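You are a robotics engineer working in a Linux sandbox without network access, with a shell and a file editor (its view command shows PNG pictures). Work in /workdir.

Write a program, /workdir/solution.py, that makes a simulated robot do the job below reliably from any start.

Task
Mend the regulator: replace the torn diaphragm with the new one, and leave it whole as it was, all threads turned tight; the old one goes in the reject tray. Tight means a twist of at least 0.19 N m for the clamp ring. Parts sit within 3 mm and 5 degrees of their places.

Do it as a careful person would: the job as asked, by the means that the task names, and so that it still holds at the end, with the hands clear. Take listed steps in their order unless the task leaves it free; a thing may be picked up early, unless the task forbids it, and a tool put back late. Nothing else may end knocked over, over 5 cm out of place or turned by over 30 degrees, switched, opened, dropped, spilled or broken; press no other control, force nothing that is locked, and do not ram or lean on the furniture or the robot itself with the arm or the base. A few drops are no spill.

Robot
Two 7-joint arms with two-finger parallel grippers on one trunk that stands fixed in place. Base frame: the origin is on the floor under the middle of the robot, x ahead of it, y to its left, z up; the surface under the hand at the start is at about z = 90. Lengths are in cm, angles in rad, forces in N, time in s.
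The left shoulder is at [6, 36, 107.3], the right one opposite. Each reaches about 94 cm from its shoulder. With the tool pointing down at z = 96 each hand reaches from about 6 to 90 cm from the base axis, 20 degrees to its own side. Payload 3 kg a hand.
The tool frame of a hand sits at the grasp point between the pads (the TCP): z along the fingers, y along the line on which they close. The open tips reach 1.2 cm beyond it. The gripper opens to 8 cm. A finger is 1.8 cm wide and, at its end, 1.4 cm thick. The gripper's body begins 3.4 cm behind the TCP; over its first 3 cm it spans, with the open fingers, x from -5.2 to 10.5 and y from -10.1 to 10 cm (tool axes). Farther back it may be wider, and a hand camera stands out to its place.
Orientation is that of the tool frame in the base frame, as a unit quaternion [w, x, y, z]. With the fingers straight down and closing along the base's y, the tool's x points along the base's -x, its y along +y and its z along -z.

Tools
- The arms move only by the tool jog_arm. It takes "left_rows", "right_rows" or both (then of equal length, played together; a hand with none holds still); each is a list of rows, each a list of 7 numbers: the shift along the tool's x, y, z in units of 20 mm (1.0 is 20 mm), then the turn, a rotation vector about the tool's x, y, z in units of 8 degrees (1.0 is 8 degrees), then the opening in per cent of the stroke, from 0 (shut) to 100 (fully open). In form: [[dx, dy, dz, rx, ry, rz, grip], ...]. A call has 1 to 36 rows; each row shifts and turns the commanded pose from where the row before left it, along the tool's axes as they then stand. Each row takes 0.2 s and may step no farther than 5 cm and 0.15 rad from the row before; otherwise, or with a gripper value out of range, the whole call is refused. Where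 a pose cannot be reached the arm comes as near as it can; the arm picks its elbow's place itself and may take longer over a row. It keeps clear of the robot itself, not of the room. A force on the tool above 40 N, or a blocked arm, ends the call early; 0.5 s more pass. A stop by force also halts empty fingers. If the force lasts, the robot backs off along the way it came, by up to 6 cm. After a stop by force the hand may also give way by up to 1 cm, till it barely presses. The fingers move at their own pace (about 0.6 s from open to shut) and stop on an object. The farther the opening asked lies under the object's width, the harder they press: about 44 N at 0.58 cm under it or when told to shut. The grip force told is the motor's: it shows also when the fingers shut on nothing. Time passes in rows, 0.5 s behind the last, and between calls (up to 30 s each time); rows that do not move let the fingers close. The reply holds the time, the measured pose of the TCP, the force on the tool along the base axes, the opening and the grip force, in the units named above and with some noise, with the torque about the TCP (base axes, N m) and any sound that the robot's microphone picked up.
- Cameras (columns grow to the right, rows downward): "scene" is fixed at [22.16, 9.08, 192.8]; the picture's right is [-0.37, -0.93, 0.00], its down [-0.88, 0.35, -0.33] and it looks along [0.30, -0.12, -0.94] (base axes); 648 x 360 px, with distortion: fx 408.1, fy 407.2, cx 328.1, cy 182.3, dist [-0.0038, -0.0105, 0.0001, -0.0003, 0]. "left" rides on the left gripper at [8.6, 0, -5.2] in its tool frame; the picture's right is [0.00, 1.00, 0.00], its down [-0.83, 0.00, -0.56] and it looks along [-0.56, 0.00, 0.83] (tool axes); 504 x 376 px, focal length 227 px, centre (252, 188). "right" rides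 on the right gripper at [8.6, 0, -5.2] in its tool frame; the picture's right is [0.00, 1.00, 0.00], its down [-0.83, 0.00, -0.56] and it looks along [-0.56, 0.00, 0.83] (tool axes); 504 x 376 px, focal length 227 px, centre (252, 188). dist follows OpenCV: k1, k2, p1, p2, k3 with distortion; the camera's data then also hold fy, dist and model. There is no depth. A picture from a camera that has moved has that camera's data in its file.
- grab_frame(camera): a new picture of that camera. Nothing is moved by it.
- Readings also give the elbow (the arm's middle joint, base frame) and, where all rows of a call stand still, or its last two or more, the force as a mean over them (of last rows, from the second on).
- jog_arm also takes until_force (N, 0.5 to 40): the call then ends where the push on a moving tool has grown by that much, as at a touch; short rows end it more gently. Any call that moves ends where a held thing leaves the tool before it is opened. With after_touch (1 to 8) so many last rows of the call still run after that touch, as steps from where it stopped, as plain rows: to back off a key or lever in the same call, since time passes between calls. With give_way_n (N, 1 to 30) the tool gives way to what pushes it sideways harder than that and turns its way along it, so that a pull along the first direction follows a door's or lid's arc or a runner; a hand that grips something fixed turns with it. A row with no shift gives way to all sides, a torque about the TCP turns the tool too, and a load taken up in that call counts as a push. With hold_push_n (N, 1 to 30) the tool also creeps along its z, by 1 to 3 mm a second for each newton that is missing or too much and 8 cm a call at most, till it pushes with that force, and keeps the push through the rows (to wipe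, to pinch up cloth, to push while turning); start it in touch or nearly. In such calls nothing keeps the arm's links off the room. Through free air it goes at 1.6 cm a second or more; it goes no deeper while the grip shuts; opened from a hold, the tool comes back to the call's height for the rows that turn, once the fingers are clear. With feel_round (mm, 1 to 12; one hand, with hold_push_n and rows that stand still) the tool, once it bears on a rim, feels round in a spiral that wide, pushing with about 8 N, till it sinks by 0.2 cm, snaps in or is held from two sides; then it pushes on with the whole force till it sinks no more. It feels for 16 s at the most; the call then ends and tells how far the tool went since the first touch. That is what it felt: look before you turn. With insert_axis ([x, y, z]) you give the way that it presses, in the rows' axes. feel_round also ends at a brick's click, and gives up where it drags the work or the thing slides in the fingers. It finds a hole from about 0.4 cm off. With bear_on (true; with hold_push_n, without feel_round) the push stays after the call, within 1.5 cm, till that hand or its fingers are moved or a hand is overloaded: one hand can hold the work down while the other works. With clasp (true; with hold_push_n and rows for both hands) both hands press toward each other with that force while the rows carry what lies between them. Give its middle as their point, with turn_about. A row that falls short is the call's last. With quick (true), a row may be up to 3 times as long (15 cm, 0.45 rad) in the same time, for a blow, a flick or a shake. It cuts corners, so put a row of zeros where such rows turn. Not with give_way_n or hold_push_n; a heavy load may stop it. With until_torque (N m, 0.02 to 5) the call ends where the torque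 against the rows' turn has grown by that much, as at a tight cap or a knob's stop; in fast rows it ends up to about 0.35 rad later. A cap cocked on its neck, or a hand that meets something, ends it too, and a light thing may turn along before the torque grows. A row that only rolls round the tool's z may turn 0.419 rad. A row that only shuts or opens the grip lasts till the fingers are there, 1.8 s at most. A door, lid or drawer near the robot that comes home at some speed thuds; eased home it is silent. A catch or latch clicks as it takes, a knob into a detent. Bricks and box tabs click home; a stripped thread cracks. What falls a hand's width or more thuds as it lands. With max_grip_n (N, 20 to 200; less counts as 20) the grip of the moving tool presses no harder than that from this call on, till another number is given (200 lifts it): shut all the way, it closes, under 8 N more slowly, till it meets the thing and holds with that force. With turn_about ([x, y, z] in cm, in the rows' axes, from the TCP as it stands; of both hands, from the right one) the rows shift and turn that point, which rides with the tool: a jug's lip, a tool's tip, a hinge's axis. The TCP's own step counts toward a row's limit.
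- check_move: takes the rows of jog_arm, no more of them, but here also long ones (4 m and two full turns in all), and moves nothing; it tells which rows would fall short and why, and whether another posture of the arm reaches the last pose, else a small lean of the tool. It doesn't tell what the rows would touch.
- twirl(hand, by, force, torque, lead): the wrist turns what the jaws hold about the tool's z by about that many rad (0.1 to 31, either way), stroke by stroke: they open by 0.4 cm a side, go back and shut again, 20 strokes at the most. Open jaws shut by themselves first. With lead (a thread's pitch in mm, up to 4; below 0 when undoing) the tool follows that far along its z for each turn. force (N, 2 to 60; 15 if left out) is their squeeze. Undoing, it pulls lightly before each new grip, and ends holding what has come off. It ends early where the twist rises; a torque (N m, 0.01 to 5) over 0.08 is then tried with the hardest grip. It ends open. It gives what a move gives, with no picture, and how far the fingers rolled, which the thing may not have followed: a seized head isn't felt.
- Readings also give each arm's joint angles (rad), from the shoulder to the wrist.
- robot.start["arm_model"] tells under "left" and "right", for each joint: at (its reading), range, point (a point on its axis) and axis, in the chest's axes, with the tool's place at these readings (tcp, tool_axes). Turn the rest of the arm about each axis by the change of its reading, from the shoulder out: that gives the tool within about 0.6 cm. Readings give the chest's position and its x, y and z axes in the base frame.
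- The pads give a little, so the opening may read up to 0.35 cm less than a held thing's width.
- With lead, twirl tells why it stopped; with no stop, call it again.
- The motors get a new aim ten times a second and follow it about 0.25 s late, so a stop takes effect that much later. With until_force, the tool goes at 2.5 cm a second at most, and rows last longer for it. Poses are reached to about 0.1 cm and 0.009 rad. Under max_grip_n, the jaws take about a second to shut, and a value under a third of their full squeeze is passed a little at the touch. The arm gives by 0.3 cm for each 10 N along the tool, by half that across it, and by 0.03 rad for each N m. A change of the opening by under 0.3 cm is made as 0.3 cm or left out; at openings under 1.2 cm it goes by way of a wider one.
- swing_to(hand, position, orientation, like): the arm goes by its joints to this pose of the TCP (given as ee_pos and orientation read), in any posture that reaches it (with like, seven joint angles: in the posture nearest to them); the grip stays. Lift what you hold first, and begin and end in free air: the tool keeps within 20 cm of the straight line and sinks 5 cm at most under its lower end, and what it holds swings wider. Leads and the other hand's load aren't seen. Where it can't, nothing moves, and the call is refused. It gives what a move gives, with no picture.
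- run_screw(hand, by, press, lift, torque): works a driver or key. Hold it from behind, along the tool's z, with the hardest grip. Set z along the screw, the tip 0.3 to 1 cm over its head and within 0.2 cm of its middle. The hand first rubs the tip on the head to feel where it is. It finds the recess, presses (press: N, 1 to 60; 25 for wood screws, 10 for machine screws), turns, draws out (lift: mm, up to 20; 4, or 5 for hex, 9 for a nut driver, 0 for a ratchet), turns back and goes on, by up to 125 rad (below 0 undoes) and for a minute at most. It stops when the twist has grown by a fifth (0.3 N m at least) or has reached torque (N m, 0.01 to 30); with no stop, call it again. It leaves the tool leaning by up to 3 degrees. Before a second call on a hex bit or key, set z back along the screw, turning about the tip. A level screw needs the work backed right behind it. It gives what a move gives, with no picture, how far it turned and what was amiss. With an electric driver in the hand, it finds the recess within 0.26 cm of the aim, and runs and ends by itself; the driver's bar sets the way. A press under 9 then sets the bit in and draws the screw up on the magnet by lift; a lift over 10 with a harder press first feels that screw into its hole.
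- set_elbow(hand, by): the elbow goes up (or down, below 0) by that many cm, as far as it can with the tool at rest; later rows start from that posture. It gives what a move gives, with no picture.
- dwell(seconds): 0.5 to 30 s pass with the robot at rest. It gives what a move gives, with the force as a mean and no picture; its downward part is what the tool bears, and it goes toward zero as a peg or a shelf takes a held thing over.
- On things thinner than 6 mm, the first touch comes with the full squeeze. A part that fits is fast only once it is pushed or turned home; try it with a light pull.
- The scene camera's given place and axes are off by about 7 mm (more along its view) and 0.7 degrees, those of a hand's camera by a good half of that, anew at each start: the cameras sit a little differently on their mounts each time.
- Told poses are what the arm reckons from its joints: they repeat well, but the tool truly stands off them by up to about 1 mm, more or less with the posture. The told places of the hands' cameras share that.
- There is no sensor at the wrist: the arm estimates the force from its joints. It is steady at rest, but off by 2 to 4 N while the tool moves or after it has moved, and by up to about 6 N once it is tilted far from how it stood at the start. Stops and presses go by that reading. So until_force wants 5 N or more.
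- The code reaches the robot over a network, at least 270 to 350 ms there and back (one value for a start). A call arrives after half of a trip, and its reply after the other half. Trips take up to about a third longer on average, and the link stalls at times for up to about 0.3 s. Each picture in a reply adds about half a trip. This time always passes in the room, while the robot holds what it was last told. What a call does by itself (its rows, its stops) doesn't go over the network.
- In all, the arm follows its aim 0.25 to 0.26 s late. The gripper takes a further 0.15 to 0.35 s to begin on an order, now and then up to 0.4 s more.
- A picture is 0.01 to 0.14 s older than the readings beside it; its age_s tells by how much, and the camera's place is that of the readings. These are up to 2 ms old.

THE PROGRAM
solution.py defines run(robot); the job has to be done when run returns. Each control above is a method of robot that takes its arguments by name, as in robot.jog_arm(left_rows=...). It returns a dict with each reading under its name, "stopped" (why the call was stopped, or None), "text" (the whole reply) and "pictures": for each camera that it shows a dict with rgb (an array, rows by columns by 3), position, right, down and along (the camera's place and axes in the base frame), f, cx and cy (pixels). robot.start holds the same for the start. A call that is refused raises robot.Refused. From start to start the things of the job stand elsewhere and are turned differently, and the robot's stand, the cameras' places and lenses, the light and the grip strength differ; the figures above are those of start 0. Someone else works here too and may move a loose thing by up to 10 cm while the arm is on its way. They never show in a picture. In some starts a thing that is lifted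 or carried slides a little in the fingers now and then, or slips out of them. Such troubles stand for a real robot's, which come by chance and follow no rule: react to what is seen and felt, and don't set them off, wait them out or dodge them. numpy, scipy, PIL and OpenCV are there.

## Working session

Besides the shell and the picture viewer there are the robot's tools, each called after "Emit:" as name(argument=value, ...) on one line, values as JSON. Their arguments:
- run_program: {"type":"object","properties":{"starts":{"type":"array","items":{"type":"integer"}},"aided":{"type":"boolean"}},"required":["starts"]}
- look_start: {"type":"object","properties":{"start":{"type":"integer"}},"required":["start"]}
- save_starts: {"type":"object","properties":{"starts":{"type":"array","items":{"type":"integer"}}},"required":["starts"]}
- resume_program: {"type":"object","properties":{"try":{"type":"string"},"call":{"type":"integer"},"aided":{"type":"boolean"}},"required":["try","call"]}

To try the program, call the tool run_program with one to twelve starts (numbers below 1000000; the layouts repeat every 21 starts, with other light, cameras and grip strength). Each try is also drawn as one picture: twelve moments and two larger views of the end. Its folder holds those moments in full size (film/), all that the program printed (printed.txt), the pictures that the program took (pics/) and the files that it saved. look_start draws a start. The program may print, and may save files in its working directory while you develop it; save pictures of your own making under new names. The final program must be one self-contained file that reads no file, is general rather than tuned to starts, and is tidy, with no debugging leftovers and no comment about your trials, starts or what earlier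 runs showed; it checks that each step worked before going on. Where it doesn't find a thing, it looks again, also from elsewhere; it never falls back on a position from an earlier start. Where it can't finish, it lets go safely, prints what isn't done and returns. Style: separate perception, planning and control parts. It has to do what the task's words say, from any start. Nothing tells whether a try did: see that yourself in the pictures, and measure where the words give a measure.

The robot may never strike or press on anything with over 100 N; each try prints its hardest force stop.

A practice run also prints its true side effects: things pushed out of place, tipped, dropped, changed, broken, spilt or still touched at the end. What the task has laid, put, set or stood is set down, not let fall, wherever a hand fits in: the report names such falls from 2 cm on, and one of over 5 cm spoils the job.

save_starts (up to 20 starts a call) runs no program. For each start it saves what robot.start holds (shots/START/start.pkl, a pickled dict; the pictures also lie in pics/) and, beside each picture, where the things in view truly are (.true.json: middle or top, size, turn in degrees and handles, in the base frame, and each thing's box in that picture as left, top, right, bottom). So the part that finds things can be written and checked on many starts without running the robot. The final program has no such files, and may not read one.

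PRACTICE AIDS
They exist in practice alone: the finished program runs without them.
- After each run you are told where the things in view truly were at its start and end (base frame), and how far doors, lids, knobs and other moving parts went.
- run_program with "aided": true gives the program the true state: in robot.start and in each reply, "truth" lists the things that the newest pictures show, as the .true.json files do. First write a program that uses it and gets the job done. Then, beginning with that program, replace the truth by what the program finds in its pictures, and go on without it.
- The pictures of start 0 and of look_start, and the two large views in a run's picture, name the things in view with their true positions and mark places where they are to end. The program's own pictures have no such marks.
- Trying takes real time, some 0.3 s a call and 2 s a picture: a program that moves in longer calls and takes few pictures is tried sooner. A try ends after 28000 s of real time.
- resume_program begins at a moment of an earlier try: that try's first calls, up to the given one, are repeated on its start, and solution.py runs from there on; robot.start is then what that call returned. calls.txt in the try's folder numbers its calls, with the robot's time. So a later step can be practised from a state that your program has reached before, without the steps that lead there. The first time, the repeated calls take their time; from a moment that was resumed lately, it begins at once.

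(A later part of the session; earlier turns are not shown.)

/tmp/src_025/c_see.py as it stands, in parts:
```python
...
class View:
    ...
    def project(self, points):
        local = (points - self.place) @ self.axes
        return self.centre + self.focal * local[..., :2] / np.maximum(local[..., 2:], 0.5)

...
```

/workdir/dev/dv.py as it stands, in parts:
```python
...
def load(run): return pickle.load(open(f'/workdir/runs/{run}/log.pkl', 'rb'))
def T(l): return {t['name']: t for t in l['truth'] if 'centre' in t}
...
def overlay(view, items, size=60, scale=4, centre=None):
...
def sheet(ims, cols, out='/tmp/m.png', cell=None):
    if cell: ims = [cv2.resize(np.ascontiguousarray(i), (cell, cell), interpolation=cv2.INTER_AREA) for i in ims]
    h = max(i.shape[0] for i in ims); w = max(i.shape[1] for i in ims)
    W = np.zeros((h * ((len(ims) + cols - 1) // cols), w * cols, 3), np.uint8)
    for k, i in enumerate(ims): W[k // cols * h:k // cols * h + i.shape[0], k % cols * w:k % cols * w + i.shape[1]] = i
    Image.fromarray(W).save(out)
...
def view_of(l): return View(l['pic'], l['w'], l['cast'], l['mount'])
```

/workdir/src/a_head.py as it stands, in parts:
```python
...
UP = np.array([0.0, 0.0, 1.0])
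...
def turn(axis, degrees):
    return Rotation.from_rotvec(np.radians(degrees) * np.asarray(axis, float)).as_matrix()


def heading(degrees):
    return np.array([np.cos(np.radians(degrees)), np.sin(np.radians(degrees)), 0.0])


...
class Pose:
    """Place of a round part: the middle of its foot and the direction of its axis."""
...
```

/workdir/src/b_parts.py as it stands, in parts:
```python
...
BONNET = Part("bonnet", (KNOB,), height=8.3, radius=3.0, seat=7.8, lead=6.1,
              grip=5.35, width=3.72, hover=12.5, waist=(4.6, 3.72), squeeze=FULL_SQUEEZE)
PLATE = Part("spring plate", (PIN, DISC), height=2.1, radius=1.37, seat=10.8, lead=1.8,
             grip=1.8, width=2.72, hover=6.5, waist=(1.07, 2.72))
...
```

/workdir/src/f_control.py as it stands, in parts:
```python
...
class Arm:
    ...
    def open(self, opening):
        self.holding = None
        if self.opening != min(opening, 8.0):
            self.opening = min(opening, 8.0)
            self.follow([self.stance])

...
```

```bash
cd /workdir && cat > dev/tr.sh <<'EOF'
#!/bin/bash
# tr.sh RUN_startS from_pattern nlines
sed -n "/${2:-INJECT}/,\$p" /workdir/runs/$1/trace.txt | grep -v " route ->\| look [0-9]\|can_reach -> True\|observe -> True\| shut \|search -> True\|find_lying -> None\|note  spring plate P.* None" | sed 's/  */ /g; s/stopped in row [0-9]* (\(left\|right\) hand): //; s/\[ /[/g; s/ \]/]/g; s/ spring//g; s/ diaphragm//g' | cut -c1-${4:-170} | head -${3:-40}
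EOF
chmod +x dev/tr.sh; dev/tr.sh 028_start42 INJECT 62
```

```text
 406.4 INJECT ('thin', 'out', ('axis', -8, -14), 20, -50, 5)
 416.6 recover 
 416.6 note thin P([50.67 -17.54 99.88] t50 b20) True
 419.5 search thin
 434.0 find_lying -> Sight(thin P([55.31 -39.63 90.45] t71 b167) L0.70)
 449.6 find_lying -> Sight(thin P([55.44 -39.3 90.84] t91 b-180) L0.92 true [53.8, -39.2] z89.8 t90)
 449.6 note thin P([52.34 -39.32 90.79] t89 b0) False
 449.6 plan_carry -> None
 449.6 rescue thin
 449.6 plan_rescues -> [Resc(r-0.8 S([52.57 -39.32 91.63] az0 t25) w1.5 put-60) Resc(r-3.3 S([53.07 -39.32 91.63] az0 t25) w1.5 put-54) Resc(r-8.0 S([52.64 -39.32 91.55] 
 454.8 take thin P([55.44 -39.3 90.84] t91 b-180) S([52.57 -39.32 91.63] az0 t25) [1.52 1.52] [S([52.57 -39.32 92.43] az0 t25) S([50.46 -39.33 96.16] az0 t25)]
 466.2 lay_down -60
 477.4 note thin P([51.11 -27.56 90.04] t6 b-69) True
 480.4 search thin
 498.1 find_lying -> Sight(thin P([51.12 -27.69 93.23] t180 b-160) L0.94 true [51.1, -27.6] z90.0 t180)
 513.0 find_lying -> Sight(thin P([51.11 -27.68 93.2] t180 b12) L0.95 true [51.1, -27.6] z90.0 t180)
 513.0 note thin P([51.12 -27.68 90.] t0 b0) False
 513.0 plan_carry -> Carry(r5.1 t5 -10->-10 [51.01 -27.07 90.])
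 516.9 observe thin -10 5
 520.9 note thin P([51.13 -27.68 90.] t0 b0) False
 520.9 bring right torn 
 520.9 plan_carry -> Carry(r4.3 t0 30->-60 [51.01 8.93 90.])
 524.0 observe torn 30 0
 527.9 note torn P([60.03 -3.06 97.6] t0 b0) False
 527.9 take torn P([60.03 -3.06 97.6] t0 b0) S([60.03 -3.06 99.65] az30 t0) [0.76 0.76] [S([60.03 -3.06 101.85] az30 t0)]
 537.3 put [51.01 8.93 90.] -60 0
 542.3 find_in_hand -> Sight(torn P([-0.04 0.02 2.02] t180 b-172) L0.78 true [50.8, 9.0] z92.4 t0)
 548.4 note torn P([51.01 8.93 90.] t0 b0) True
 551.5 observe torn -60 0
 553.5 note torn P([50.96 8.87 90.] t0 b0) False
 553.5 bring right new 
 553.5 plan_carry -> Carry(r2.9 t5 0->30 [60.01 -3.07 97.6])
 555.6 observe new 0 5
 559.3 note new P([50.94 -16.95 90.] t0 b0) False
 559.3 take new P([50.94 -16.95 90.] t0 b0) S([50.94 -16.95 92.12] az0 t5) [0.76 0.76] [S([50.94 -16.95 94.12] az0 t5)]
 568.6 INJECT ('new', 'in', ('axis', -8, -12), 0, -55, 8)
 579.4 recover 
 579.4 note new P([50.11 -15.06 102.87] t60 b0) True
 582.6 search new
 596.8 find_lying -> Sight(new P([58.57 -38.78 93.19] t125 b-14) L0.74 true [31.8, -42.8] z-1.7 t140)
 613.5 find_lying -> Sight(new P([59.22 -39.02 92.06] t174 b65) L0.66 true [31.8, -42.8] z-1.7 t140)
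 613.5 note new P([59.22 -39.02 92.06] t174 b65) False
 613.5 plan_carry -> None
 613.5 rescue new
 613.5 plan_rescues -> []
 613.5 !! rescue Beyond the new is out of reach
 618.5 bring left new 
 618.5 search new
 636.0 find_lying -> Sight(new P([58.66 -38.71 93.11] t121 b-35) L0.81 true [31.8, -42.8] z-1.7 t140)
 666.8 find_lying -> Sight(new P([60.63 -43.54 90.41] t115 b-118) L0.69 true [31.8, -42.8] z-1.7 t140)
 684.1 find_lying -> Sight(new P([77.46 31.88 91.45] t56 b5) L0.57 true [31.8, -42.8] z-1.7 t140)
 692.3 STOP the force on the tool passed its limit at 40 N (the readings are from [75.43, 27.43, 101.23] [0.6, -0.7, 0.4] 8.01
 692.3 !! search Setback the left arm was held up: the force on the tool passed its limit at 40 N (the readings are from after the stop); the commanded pose is now the me
 692.3 recover 
 693.9 search new
 709.0 find_lying -> Sight(new P([58.69 -38.7 93.09] t124 b-37) L0.81 true [31.8, -42.8] z-1.7 t140)
 724.9 find_lying -> Sight(new P([48.87 -24.32 106.18] t120 b55) L0.13 true [31.8, -42.8] z-1.7 t140)
 741.9 find_lying -> Sight(new P([76.87 31.9 91.71] t52 b2) L0.56 true [31.8, -42.8] z-1.7 t140)
 756.8 find_lying -> Sight(new P([78.71 32.39 90.84] t65 b-1) L0.55 true [31.8, -42.8] z-1.7 t140)
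 772.5 find_lying -> Sight(new P([97.3 51.95 90.49] t68 b71) L0.49 true [31.8, -42.8] z-1.7 t140)
 787.5 find_lying -> Sight(new P([96.93 52.65 88.98] t82 b72) L0.50 true [31.8, -42.8] z-1.7 t140)
 806.7 find_lying -> Sight(new P([58.67 -37.96 93.7] t105 b-52) L0.80 true [31.8, -42.8] z-1.7 t140)
```

```bash
cd /workdir && dev/tr.sh 028_start46 "bring right thin" 34; echo; dev/tr.sh 028_start48 "bring right thin" 22
```

```text
(no output)
```

```bash
cd /workdir && dev/tr.sh 028_start49 "INJECT ('thin" 200 | grep "plan_resc\|note\|lay_down\|STOP\|!!" | cut -c1-130 | head -24; echo; dev/tr.sh 028_start45 INJECT 10; echo; dev/tr.sh 028_start22 "bring right new" 24
```

```text
 658.2 note thin P([50.1 -29.41 99.9] t50 b90) True
 693.5 note thin P([50.13 -23.95 90.78] t90 b91) False
 701.0 note new P([65.01 2.04 97.6] t0 b0) False
 701.0 plan_rescues -> [Resc(r-0.9 S([50.12 -23.22 91.62] az91 t25) w1.5 put-54) Resc(r-1.0 S([50.13 -23.72 91.62] az91 t25) w1.5 
 716.5 lay_down -54
 722.3 note thin P([50.38 -22.99 90.81] t90 b-89) True
 757.9 note thin P([50.6 -26.11 90.75] t89 b91) False
 765.5 note new P([65.01 2.07 97.6] t0 b0) False
 765.5 plan_rescues -> [Resc(r-1.6 S([50.58 -25.31 91.51] az91 t15) w1.5 put-56) Resc(r-1.9 S([50.59 -25.81 91.51] az91 t15) w1.5 
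 781.6 lay_down -56
 788.0 note thin P([50.77 -24.3 90.78] t91 b-89) True
 823.4 note thin P([50.15 -27.38 90.69] t88 b92) False
 832.1 note new P([65.02 2.08 97.6] t0 b0) False
 832.1 plan_rescues -> [Resc(r-1.3 S([50.14 -27.15 91.59] az92 t25) w1.5 put-60) Resc(r-1.3 S([50.12 -26.65 91.59] az92 t25) w1.5 
 848.1 lay_down -60
 854.0 note thin P([50.32 -26.38 90.78] t92 b-88) True
 890.0 note thin P([50.14 -26.4 90.72] t90 b-87) False
 898.0 note new P([64.99 2.09 97.6] t0 b0) False
 898.0 plan_rescues -> [Resc(r-1.0 S([50.18 -27.13 91.59] az-87 t25) w1.5 put-54) Resc(r-1.6 S([50.18 -27.2 91.51] az-87 t15) w1.5
 915.4 lay_down -54
 921.3 note thin P([50.4 -27.44 90.74] t90 b93) True
 954.5 note thin P([50.26 -24.31 90.72] t89 b-87) False
 962.2 note new P([65.02 2.07 97.6] t0 b0) False
 962.2 plan_rescues -> [Resc(r-1.5 S([50.38 -26.61 91.51] az93 t15) w1.5 put-56) Resc(r-1.8 S([50.41 -27.11 91.51] az93 t15) w1.5 

 345.6 INJECT ('bonnet', 'out', ('axis', -4, -26), 70, -55, 8)
 357.1 recover 
 357.1 note bonnet P([64.5 -33.2 101.] t55 b70) True
 360.2 search bonnet
 374.9 find_lying -> Sight(bonnet P([69.47 -19.77 92.12] t90 b-110) L0.73 true [65.8, -29.9] z89.3 t104)
 410.5 find_lying -> Sight(bonnet P([69.33 -20.17 90.2] t78 b-110) L0.81 true [65.8, -29.9] z89.3 t104)
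 444.6 find_lying -> Sight(bonnet P([64.19 -33.84 93.22] t101 b68) L0.87 true [65.8, -29.9] z89.3 t104)
 479.0 find_lying -> Sight(bonnet P([69.42 -19.67 92.27] t95 b-109) L0.58 true [65.8, -29.9] z89.3 t104)
 493.5 search -> False
 498.7 search bonnet
```

```bash
cd /workdir && sed -i 's|^sed -n "/${2:-INJECT}/,\\$p" /workdir/runs/$1/trace.txt|sed "s/  */ /g" /workdir/runs/$1/trace.txt \| sed -n "/${2:-INJECT}/,\\$p"|' dev/tr.sh && dev/tr.sh 028_start46 "bring right thin" 26; echo; dev/tr.sh 028_start48 "bring right thin" 20; echo; dev/tr.sh 028_start22 "bring right new" 22;  sed "s/  */ /g" runs/028_start49/trace.txt | sed -n "/INJECT ('thin/,\$p" | sed -n 18,34p | cut -c1-200
```

```text
 394.2 bring right thin 
 394.2 plan_carry -> Carry(r4.9 t0 30->-60 [62.93 -29.01 90.])
 396.6 observe thin 30 0
 399.9 note thin P([69.91 -3.02 98.25] t0 b0) False
 399.9 take thin P([69.91 -3.02 98.25] t0 b0) S([69.91 -3.02 100.05] az30 t0) [1.52 1.52] [S([69.91 -3.02 102.25] az30 t0)]
 409.9 INJECT ('thin', 'out', ('axis', -7.2, 0), 90, -50, 5)
 417.1 STOP the force on the tool changed by as much as was asked; the commanded [62.81, -2.76, 95.57] [-0.1, -0.3, 4.3] 1.57
 418.6 recover 
 418.6 note thin P([61.85 -3.68 94.63] t50 b89) True
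 421.3 STOP the force on the tool passed its limit at 48 N (the readings are from [61.2, -2.16, 95.78] [0.0, 0.6, 3.4] 5.34
 421.3 search thin
 422.9 STOP the force on the tool passed its limit at 49 N (the readings are from [60.13, -2.12, 95.83] [0.9, 0.5, 3.3] 7.52
 422.9 !! search Setback the right arm was held up: the force on the tool passed its limit at 49 N (the readings are from after the stop); the commanded pose is now the m
 422.9 recover 
 425.6 search thin
 440.0 find_lying -> Sight(thin P([63.35 5.42 90.27] t79 b-98) L0.77 true [63.1, 3.8] z89.8 t90)
 454.4 find_lying -> Sight(thin P([63.2 5.37 90.73] t87 b-96) L0.87 true [63.1, 3.8] z89.8 t90)
 454.4 note thin P([63.2 5.37 90.73] t87 b-96) False
 454.4 plan_carry -> None
 454.4 rescue thin
 454.4 plan_rescues -> [Resc(r-3.8 S([62.96 3.9 91.51] az-36 t15) w3.4 put15) Resc(r-3.9 S([62.96 3.9 91.51] az-36 t15) w3.4 put15) Resc(r-4.3 S([62.55 4.19 91.51] az-36 
 462.0 take thin P([62.88 2.29 90.88] t93 b84) S([62.96 3.9 91.51] az-36 t15) [0.80 3.42] [S([62.96 3.9 92.31] az-36 t15) S([61.91 4.65 96.34] az-36 t15)]
 473.6 lay_down 15
 484.5 note thin P([62.49 -30.74 90.86] t93 b59) True
 487.5 search thin
 500.4 find_lying -> Sight(thin P([62.44 -30.67 90.58] t84 b62) L0.83 true [63.3, -29.3] z89.8 t90)

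 395.9 bring right thin 
 395.9 plan_carry -> Carry(r6.1 t0 30->10 [63.02 -23. 90.])
 398.2 observe thin 30 0
 401.5 note thin P([60.04 -2.98 98.25] t0 b0) False
 401.5 take thin P([60.04 -2.98 98.25] t0 b0) S([60.04 -2.98 100.05] az30 t0) [1.52 1.52] [S([60.04 -2.98 102.25] az30 t0)]
 411.1 INJECT ('thin', 'out', ('tray', 0, -2), 60, -40, 8)
 414.7 recover 
 416.3 lay_down 0
 416.3 can_reach -> False
 416.3 can_reach -> False
 416.3 can_reach -> False
 416.3 can_reach -> False
 416.3 can_reach -> False
 416.3 can_reach -> False
 416.3 can_reach -> False
 416.3 can_reach -> False
 416.3 can_reach -> False
 416.3 can_reach -> False
 416.3 can_reach -> False
 416.3 can_reach -> False

 451.6 bring right new 
 451.6 plan_carry -> Carry(r3.5 t0 -40->30 [60.05 -3.01 97.6])
 453.3 observe new -40 0
 458.2 note new P([50.65 -19.08 90.] t0 b0) False
 458.2 take new P([50.65 -19.08 90.] t0 b0) S([50.65 -19.08 92.05] az-40 t0) [0.76 0.76] [S([50.65 -19.08 94.05] az-40 t0)]
 465.9 !! take Setback the jaws missed the new
 465.9 recover 
 470.2 plan_carry -> Carry(r3.3 t0 -80->30 [60.05 -3.01 97.6])
 471.6 observe new -80 0
 474.7 search new
 489.2 find_lying -> Sight(new P([56.79 -26.36 90.06] t1 b-159) L0.88 true [56.8, -26.3] z90.0 t0)
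 504.9 find_lying -> Sight(new P([56.8 -26.33 90.04] t0 b-167) L0.83 true [56.8, -26.3] z90.0 t0)
 504.9 note new P([56.8 -26.33 90.] t0 b0) False
 504.9 observe -> False
 504.9 plan_carry -> Carry(r2.2 t0 50->30 [60.05 -3.01 97.6])
 508.9 observe new 50 0
 511.4 search new
 527.0 find_lying -> Sight(new P([56.8 -26.34 90.06] t1 b-158) L0.85 true [56.8, -26.3] z90.0 t0)
 542.1 find_lying -> Sight(new P([56.8 -26.35 90.04] t0 b-143) L0.83 true [56.8, -26.3] z90.0 t0)
 542.1 note new P([56.8 -26.35 90.] t0 b0) False
 545.5 take new P([56.8 -26.35 90.] t0 b0) S([56.8 -26.35 92.05] az50 t0) [0.76 0.76] [S([56.8 -26.35 94.05] az50 t0)]
 555.4 put [60.05 -3.01 97.6] 30 0
 678.4 find_lying -> Sight(thin spring P([ 49.94 -21.14 91.39] t129 b-80) L0.86 true [50.1, -22.5] z89.7 t90)
 678.4 route -> [S([ 50.09 -28.2 114.91] az65 t0) S([ 50.16 -22.35 98.41] az-38 t0) S([ 50.16 -22.35 98.41] az-38 t0)]
 678.4 can_reach -> True
 678.4 route -> [S([ 50.09 -28.2 114.91] az65 t0) S([ 50.16 -22.35 98.41] az-38 t0) S([ 50.16 -22.35 98.41] az-38 t0)]
 684.5 look 52 right err [ 0.09 -0.05 -0.01] [ 0.22 -0.07 0.11]
 684.5 route -> [S([ 50.16 -22.35 98.41] az-38 t0) S([ 50.16 -22.35 98.41] az17 t0) S([ 50.16 -22.35 98.41] az17 t0)]
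 684.5 can_reach -> True
 684.5 route -> [S([ 50.16 -22.35 98.41] az-38 t0) S([ 50.16 -22.35 98.41] az17 t0) S([ 50.16 -22.35 98.41] az17 t0)]
 689.0 look 53 right err [ 0.1 -0.06 -0.02] [ 0.03 -0.23 0.43]
 689.0 route -> [S([ 50.16 -22.35 98.41] az17 t0) S([ 50.16 -22.35 98.41] az72 t0) S([ 50.16 -22.35 98.41] az72 t0)]
 689.0 can_reach -> True
 689.0 route -> [S([ 50.16 -22.35 98.41] az17 t0) S([ 50.16 -22.35 98.41] az72 t0) S([ 50.16 -22.35 98.41] az72 t0)]
 693.5 look 54 right err [ 0.07 -0.03 -0.03] [ 0.16 -0.03 0.42]
 693.5 find_lying -> Sight(thin spring P([ 50.09 -20.85 90.8 ] t90 b-89) L0.92 true [50.1, -22.5] z89.7 t90)
 693.5 note thin spring P([ 50.13 -23.95 90.78] t90 b91) False
 693.5 search -> True
 693.5 bring right new diaphragm 
```

```bash
cd /workdir && dev/tr.sh 028_start44 INJECT 200 200 | grep "INJECT\|plan_resc\|note\|lay_down\|STOP\|!! [lt]\|in_hand" | cut -c1-150 | head -32; echo; grep -h -A1 "in_hand" runs/028_start{22,47,44}/trace.txt | grep -B1 shifted | grep in_hand | sed 's/  */ /g'; grep -c "can_reach -> False" runs/028_start{49,46,43,44}/trace.txt
```

```text
 435.3 INJECT ('torn', 'out', ('axis', -6, -12), 30, -55, 9)
 445.5 note torn P([52.59 -10.72 103.81] t55 b30) True
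 478.4 note torn P([65.15 -9.21 91.7] t136 b-177) False
 478.4 plan_rescues -> [Resc(r-7.1 S([64.76 -9.81 91.98] az63 t25) w3.6 put25) Resc(r-11.2 S([65.01 -9.13 92.] az123 t-15) w3.7 put-15) Resc(r-11.6 S(
 494.3 !! take Setback the part slipped out of the jaws
 494.3 note torn P([64.55 -11.47 95.78] t136 b-177) True
 528.7 note torn P([63.73 -8.01 91.85] t141 b-142) False
 528.7 plan_rescues -> [Resc(r-4.4 S([63.44 -8.62 92.08] az68 t15) w4.1 put15) Resc(r-4.9 S([63.79 -7.75 92.06] az68 t25) w4.1 put25) Resc(r-5.2 S([63
 544.2 lay_down 15
 555.5 STOP the force on the tool changed by as much as was asked; the commanded [51.13, -41.94, 92.15] [-0.7, -1.3, 1.5] 4.1
 555.5 note torn P([51.8 -42.12 91.95] t141 b161) True
 587.9 note torn P([51.7 -41.78 91.62] t140 b159) False
 587.9 plan_rescues -> [Resc(r-3.0 S([51.6 -41.76 91.9] az9 t5) w4.1 put5) Resc(r-3.1 S([51.53 -41.77 91.88] az9 t15) w4.1 put15) Resc(r-3.1 S([51.66 
 602.5 lay_down 5
 606.7 STOP the held thing left the tool; the commanded pose is now the measured [57.55, -28.85, 102.49] [-0.9, -2.2, 0.3] 3.17
 606.7 !! lay_down Setback the part slipped out of the jaws
 606.7 note torn P([57.37 -29.13 102.2] t140 b95) True
 638.0 note torn P([52.99 -30.94 90.] t0 b0) False
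 646.2 note torn P([53.03 -30.94 90.] t0 b0) False
 650.8 note new P([63.79 -12.38 90.] t0 b0) False
 655.9 note new P([63.79 -12.36 90.] t0 b0) False
 669.0 find_in_hand -> Sight(new P([0.01 0.02 2.03] t179 b-157) L0.59 true [60.0, 2.0] z100.7 t0)
 675.6 note new P([60.06 2.08 97.6] t0 b0) True
 680.5 note new P([60.09 2.16 97.6] t0 b0) False
 686.8 note thin P([51.07 -23.82 90.] t0 b0) False
 696.2 INJECT ('thin', 'in', ('axis', -8, -14), -70, -50, 5)
 701.9 STOP the force on the tool changed by as much as was asked; the commanded [52.08, -11.96, 96.27] [-0.1, -2.4, 2.2] 1.55
 705.7 note thin P([51.54 -10.56 101.14] t50 b-70) True
 737.7 note thin P([57.25 -14.16 90.82] t90 b-130) False
 745.2 note new P([60.07 2.18 97.6] t0 b0) False
 745.2 plan_rescues -> [Resc(r-2.4 S([56.82 -14.67 91.7] az50 t-35) w1.5 put32) Resc(r-2.5 S([56.78 -14.72 91.67] az50 t-25) w1.5 put32) Resc(r-2.6 S(
 760.1 lay_down 32

 560.0 find_in_hand -> Sight(new diaphragm P([0.06 0.04 2.32] t179 b175) L0.71 true [60.0, -3.0] z100.5 t1)
 480.5 find_in_hand -> Sight(torn diaphragm P([0. 0.03 2.41] t179 b174) L0.89 true [61.0, 4.0] z92.2 t1)
1207.5 find_in_hand -> Sight(torn diaphragm P([ 0.73 -0. 2.75] t165 b180) L0.73 true [52.9, 26.9] z92.2 t0)
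runs/028_start49/trace.txt:0
runs/028_start46/trace.txt:0
runs/028_start43/trace.txt:0
runs/028_start44/trace.txt:0
```

View /workdir/start0/pics/000_scene.png

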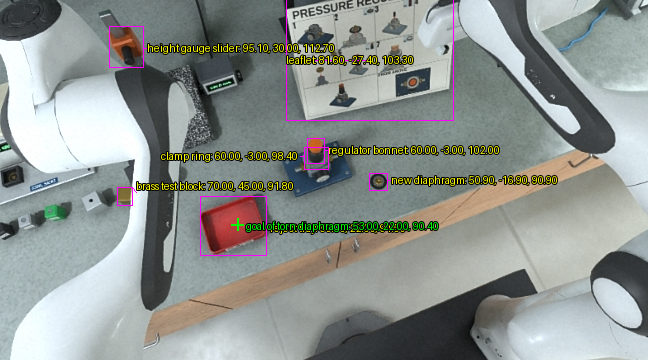

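```bash
cd /workdir && python - <<'EOF'
import json,glob,collections,numpy as np
seen=collections.defaultdict(list)
for i in range(21):
    items={}
    for f in glob.glob(f'shots/{i}/**/*.true.json',recursive=True):
        d=json.load(open(f)); d=d if isinstance(d,list) else d.get('things',d)
        for t in d:
            items[t['name']]=t
    r=np.array(items['regulator bonnet']['centre'][:2])
    for n,t in items.items():
        c=t.get('centre') or t.get('top') or t.get('middle')
        if c is not None: seen[n].append((np.round(np.array(c[:2])-r), t.get('size'), c[2]))
for n,v in seen.items():
    a=np.array([x[0] for x in v]); print(n,len(v),a.min(0),a.max(0),v[0][1],v[0][2])
EOF
grep -h "in_hand.*\(thin\|wide\)" runs/028_start*/trace.txt | sed 's/.*Sight(//; s/ true.*//' | tr '\n' ';' | sed 's/ spring//g; s/  */ /g'
```

```text
new diaphragm 21 [-14. -28.] [  5. -12.] [4.4, 4.4, 1.9] 90.9
regulator bonnet 21 [0. 0.] [0. 0.] [4.5, 4.5, 8.3] 102.0
clamp ring 21 [0. 0.] [0. 0.] [6.0, 6.0, 1.5] 98.4
reject tray 21 [-7. 25.] [-7. 25.] [14.0, 11.0, 3.0] 91.5
height gauge slider 3 [35. 33.] [35. 33.] None 112.7
leaflet 12 [ 17. -28.] [22. -8.] [42.0, 19.3, 26.5] 103.3
cylinder piston 8 [11. 37.] [11. 37.] [4.9, 4.9, 3.0] 91.5
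brass test block 2 [10. 48.] [10. 48.] [3.6, 3.6, 3.6] 91.8
wide+ P([-0.01 0.06 1.91] t180 b12) L0.84;thin P([0.04 0.05 1.8 ] t179 b-172) L0.94;thin P([0.01 0.04 1.81] t180 b151) L0.93;wide+ P([0.04 0.03 1.89] t180 b174) L0.89;wide+ P([-0.01 0.01 1.87] t180 b-147) L0.87;thin P([-0.05 0.02 1.81] t180 b47) L0.95;thin P([-0.02 0.03 1.82] t180 b29) L0.93;wide+ P([-0.07 0.02 1.89] t179 b-7) L0.86;wide+ P([0.03 0.01 1.97] t180 b75) L0.85;thin P([-0.06 0.04 1.81] t179 b-164) L0.97;thin P([0. 0.04 1.83] t179 b179) L0.96;wide P([0.02 0.04 1.8 ] t180 b162) L0.76;wide+ P([0.04 0.01 1.91] t180 b-152) L0.88;thin P([-0. 0. 1.79] t180 b-52) L0.90;thin P([-0.03 0.01 1.81] t179 b10) L0.86;wide+ P([0.05 0.01 1.87] t179 b177) L0.84;wide+ P([0.01 0.01 1.92] t180 b-31) L0.83;wide+ P([0.06 0.04 2. ] t179 b-12) L0.87;thin P([0.01 0.02 1.87] t179 b171) L0.94;wide+ P([0.06 0.03 1.9 ] t179 b180) L0.89;wide+ P([0.04 0.03 1.97] t180 b180) L0.87;thin P([-0. 0.01 1.84] t180 b0) L0.96;
```

```bash
cd /workdir/dev && ./tr.sh 028_start43 INJECT 400 200 | grep "INJECT\|plan_resc\|note\|lay_down\|STOP\|!! [lt]\|put " | cut -c1-140 | sed -n '1,12p;24,36p'; cat > t11.py <<'EOF'
from dv import *
ims=[]
L=load('028_start45')
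for l in L:
    if 375<l['t']<398:
        v=view_of(l); c=v.project(np.array([66,-29.5,92.5])); ims.append(overlay(v,[(BONNET,Pose(np.array([64.19,-33.84,93.22]),turn(heading(68+90),101)@UP))],size=110,scale=2,centre=c))
ims=ims[:3]
L=load('028_start43'); k=0
for l in L:
    t=T(l).get('spring plate')
    if t and l['t']>400 and t['centre'][2]<91.6:
        v=view_of(l); p=np.array(t['centre'])
        if np.linalg.norm(v.place-p)<17 and k<3: k+=1; print(l['t'],t); ims.append(overlay(v,[(PLATE,Pose(p+[0,0,50]))],size=44,scale=5,centre=v.project(p)))
sheet(ims,3)
EOF
python t11.py
```

```text
 367.4 INJECT ('wide', 'out', ('axis', -8, -16), 60, -50, 5)
 377.5 note wide P([51.24 -20.31 99.79] t50 b60) True
 377.5 note plate P([52.31 -18.45 101.6] t50 b60)
 410.6 note wide P([64.84 -27.61 91.35] t90 b78) False
 440.3 note plate P([58.04 -21.06 91.94] t151 b-173) False
 440.3 plan_rescues -> [Resc(r-4.7 S([64.62 -25.82 91.75] az-12 t15) w3.4 put15) Resc(r-4.7 S([64.62 -25.82 91.75] az-12 t15) w3.4 put15) Re
 457.2 lay_down 15
 465.2 note wide P([52.42 -30.73 91.36] t90 b50) False
 495.8 note wide P([52.35 -30.61 91.31] t88 b50) False
 495.8 plan_rescues -> [Resc(r-2.7 S([54.31 -28.25 91.77] az50 t-25) w2.7 put36) Resc(r-3.1 S([53.41 -29.28 91.78] az-40 t5) w3.5 put5) Resc
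 511.4 lay_down 36
 520.6 note wide P([52.02 -28.8 90.69] t27 b-10) False
 681.5 lay_down -5
 688.3 note plate P([59.54 -22.78 91.92] t150 b-160) False
 719.0 note plate P([59.54 -22.72 91.91] t150 b-161) False
 719.0 plan_rescues -> [Resc(r-3.1 S([59.1 -22.89 91.39] az-11 t-5) w2.7 put-5) Resc(r-3.1 S([59.03 -22.88 91.39] az-11 t5) w2.7 put5) Resc(
 735.5 lay_down -5
 742.2 note plate P([59.44 -22.75 91.93] t150 b-160) False
 773.0 note plate P([59.49 -22.71 91.93] t150 b-161) False
 773.0 plan_rescues -> [Resc(r-3.1 S([59.05 -22.88 91.39] az-11 t-5) w2.7 put-5) Resc(r-3.1 S([58.98 -22.87 91.39] az-11 t5) w2.7 put5) Resc
 789.3 lay_down -5
 796.1 note plate P([59.55 -22.8 91.92] t150 b-160) False
 826.6 note plate P([59.58 -22.78 91.94] t150 b-161) False
 826.6 plan_rescues -> [Resc(r-3.1 S([59.13 -22.95 91.39] az-11 t-5) w2.7 put-5) Resc(r-3.1 S([59.06 -22.94 91.39] az-11 t5) w2.7 put5) Resc
 842.8 lay_down -5
402.2 {'name': 'spring plate', 'centre': [57.5, -21.1, 91.0], 'size': [2.7, 2.7, 2.0], 'yaw': 64.0, 'tilt': 151, 'foot_top_z': [89.2, 92.9]}
431.9 {'name': 'spring plate', 'centre': [57.5, -21.1, 91.0], 'size': [2.7, 2.7, 2.0], 'yaw': 64.0, 'tilt': 151, 'foot_top_z': [89.2, 92.9]}
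436.1 {'name': 'spring plate', 'centre': [57.5, -21.1, 91.0], 'size': [2.7, 2.7, 2.0], 'yaw': 64.0, 'tilt': 151, 'foot_top_z': [89.2, 92.9]}
```

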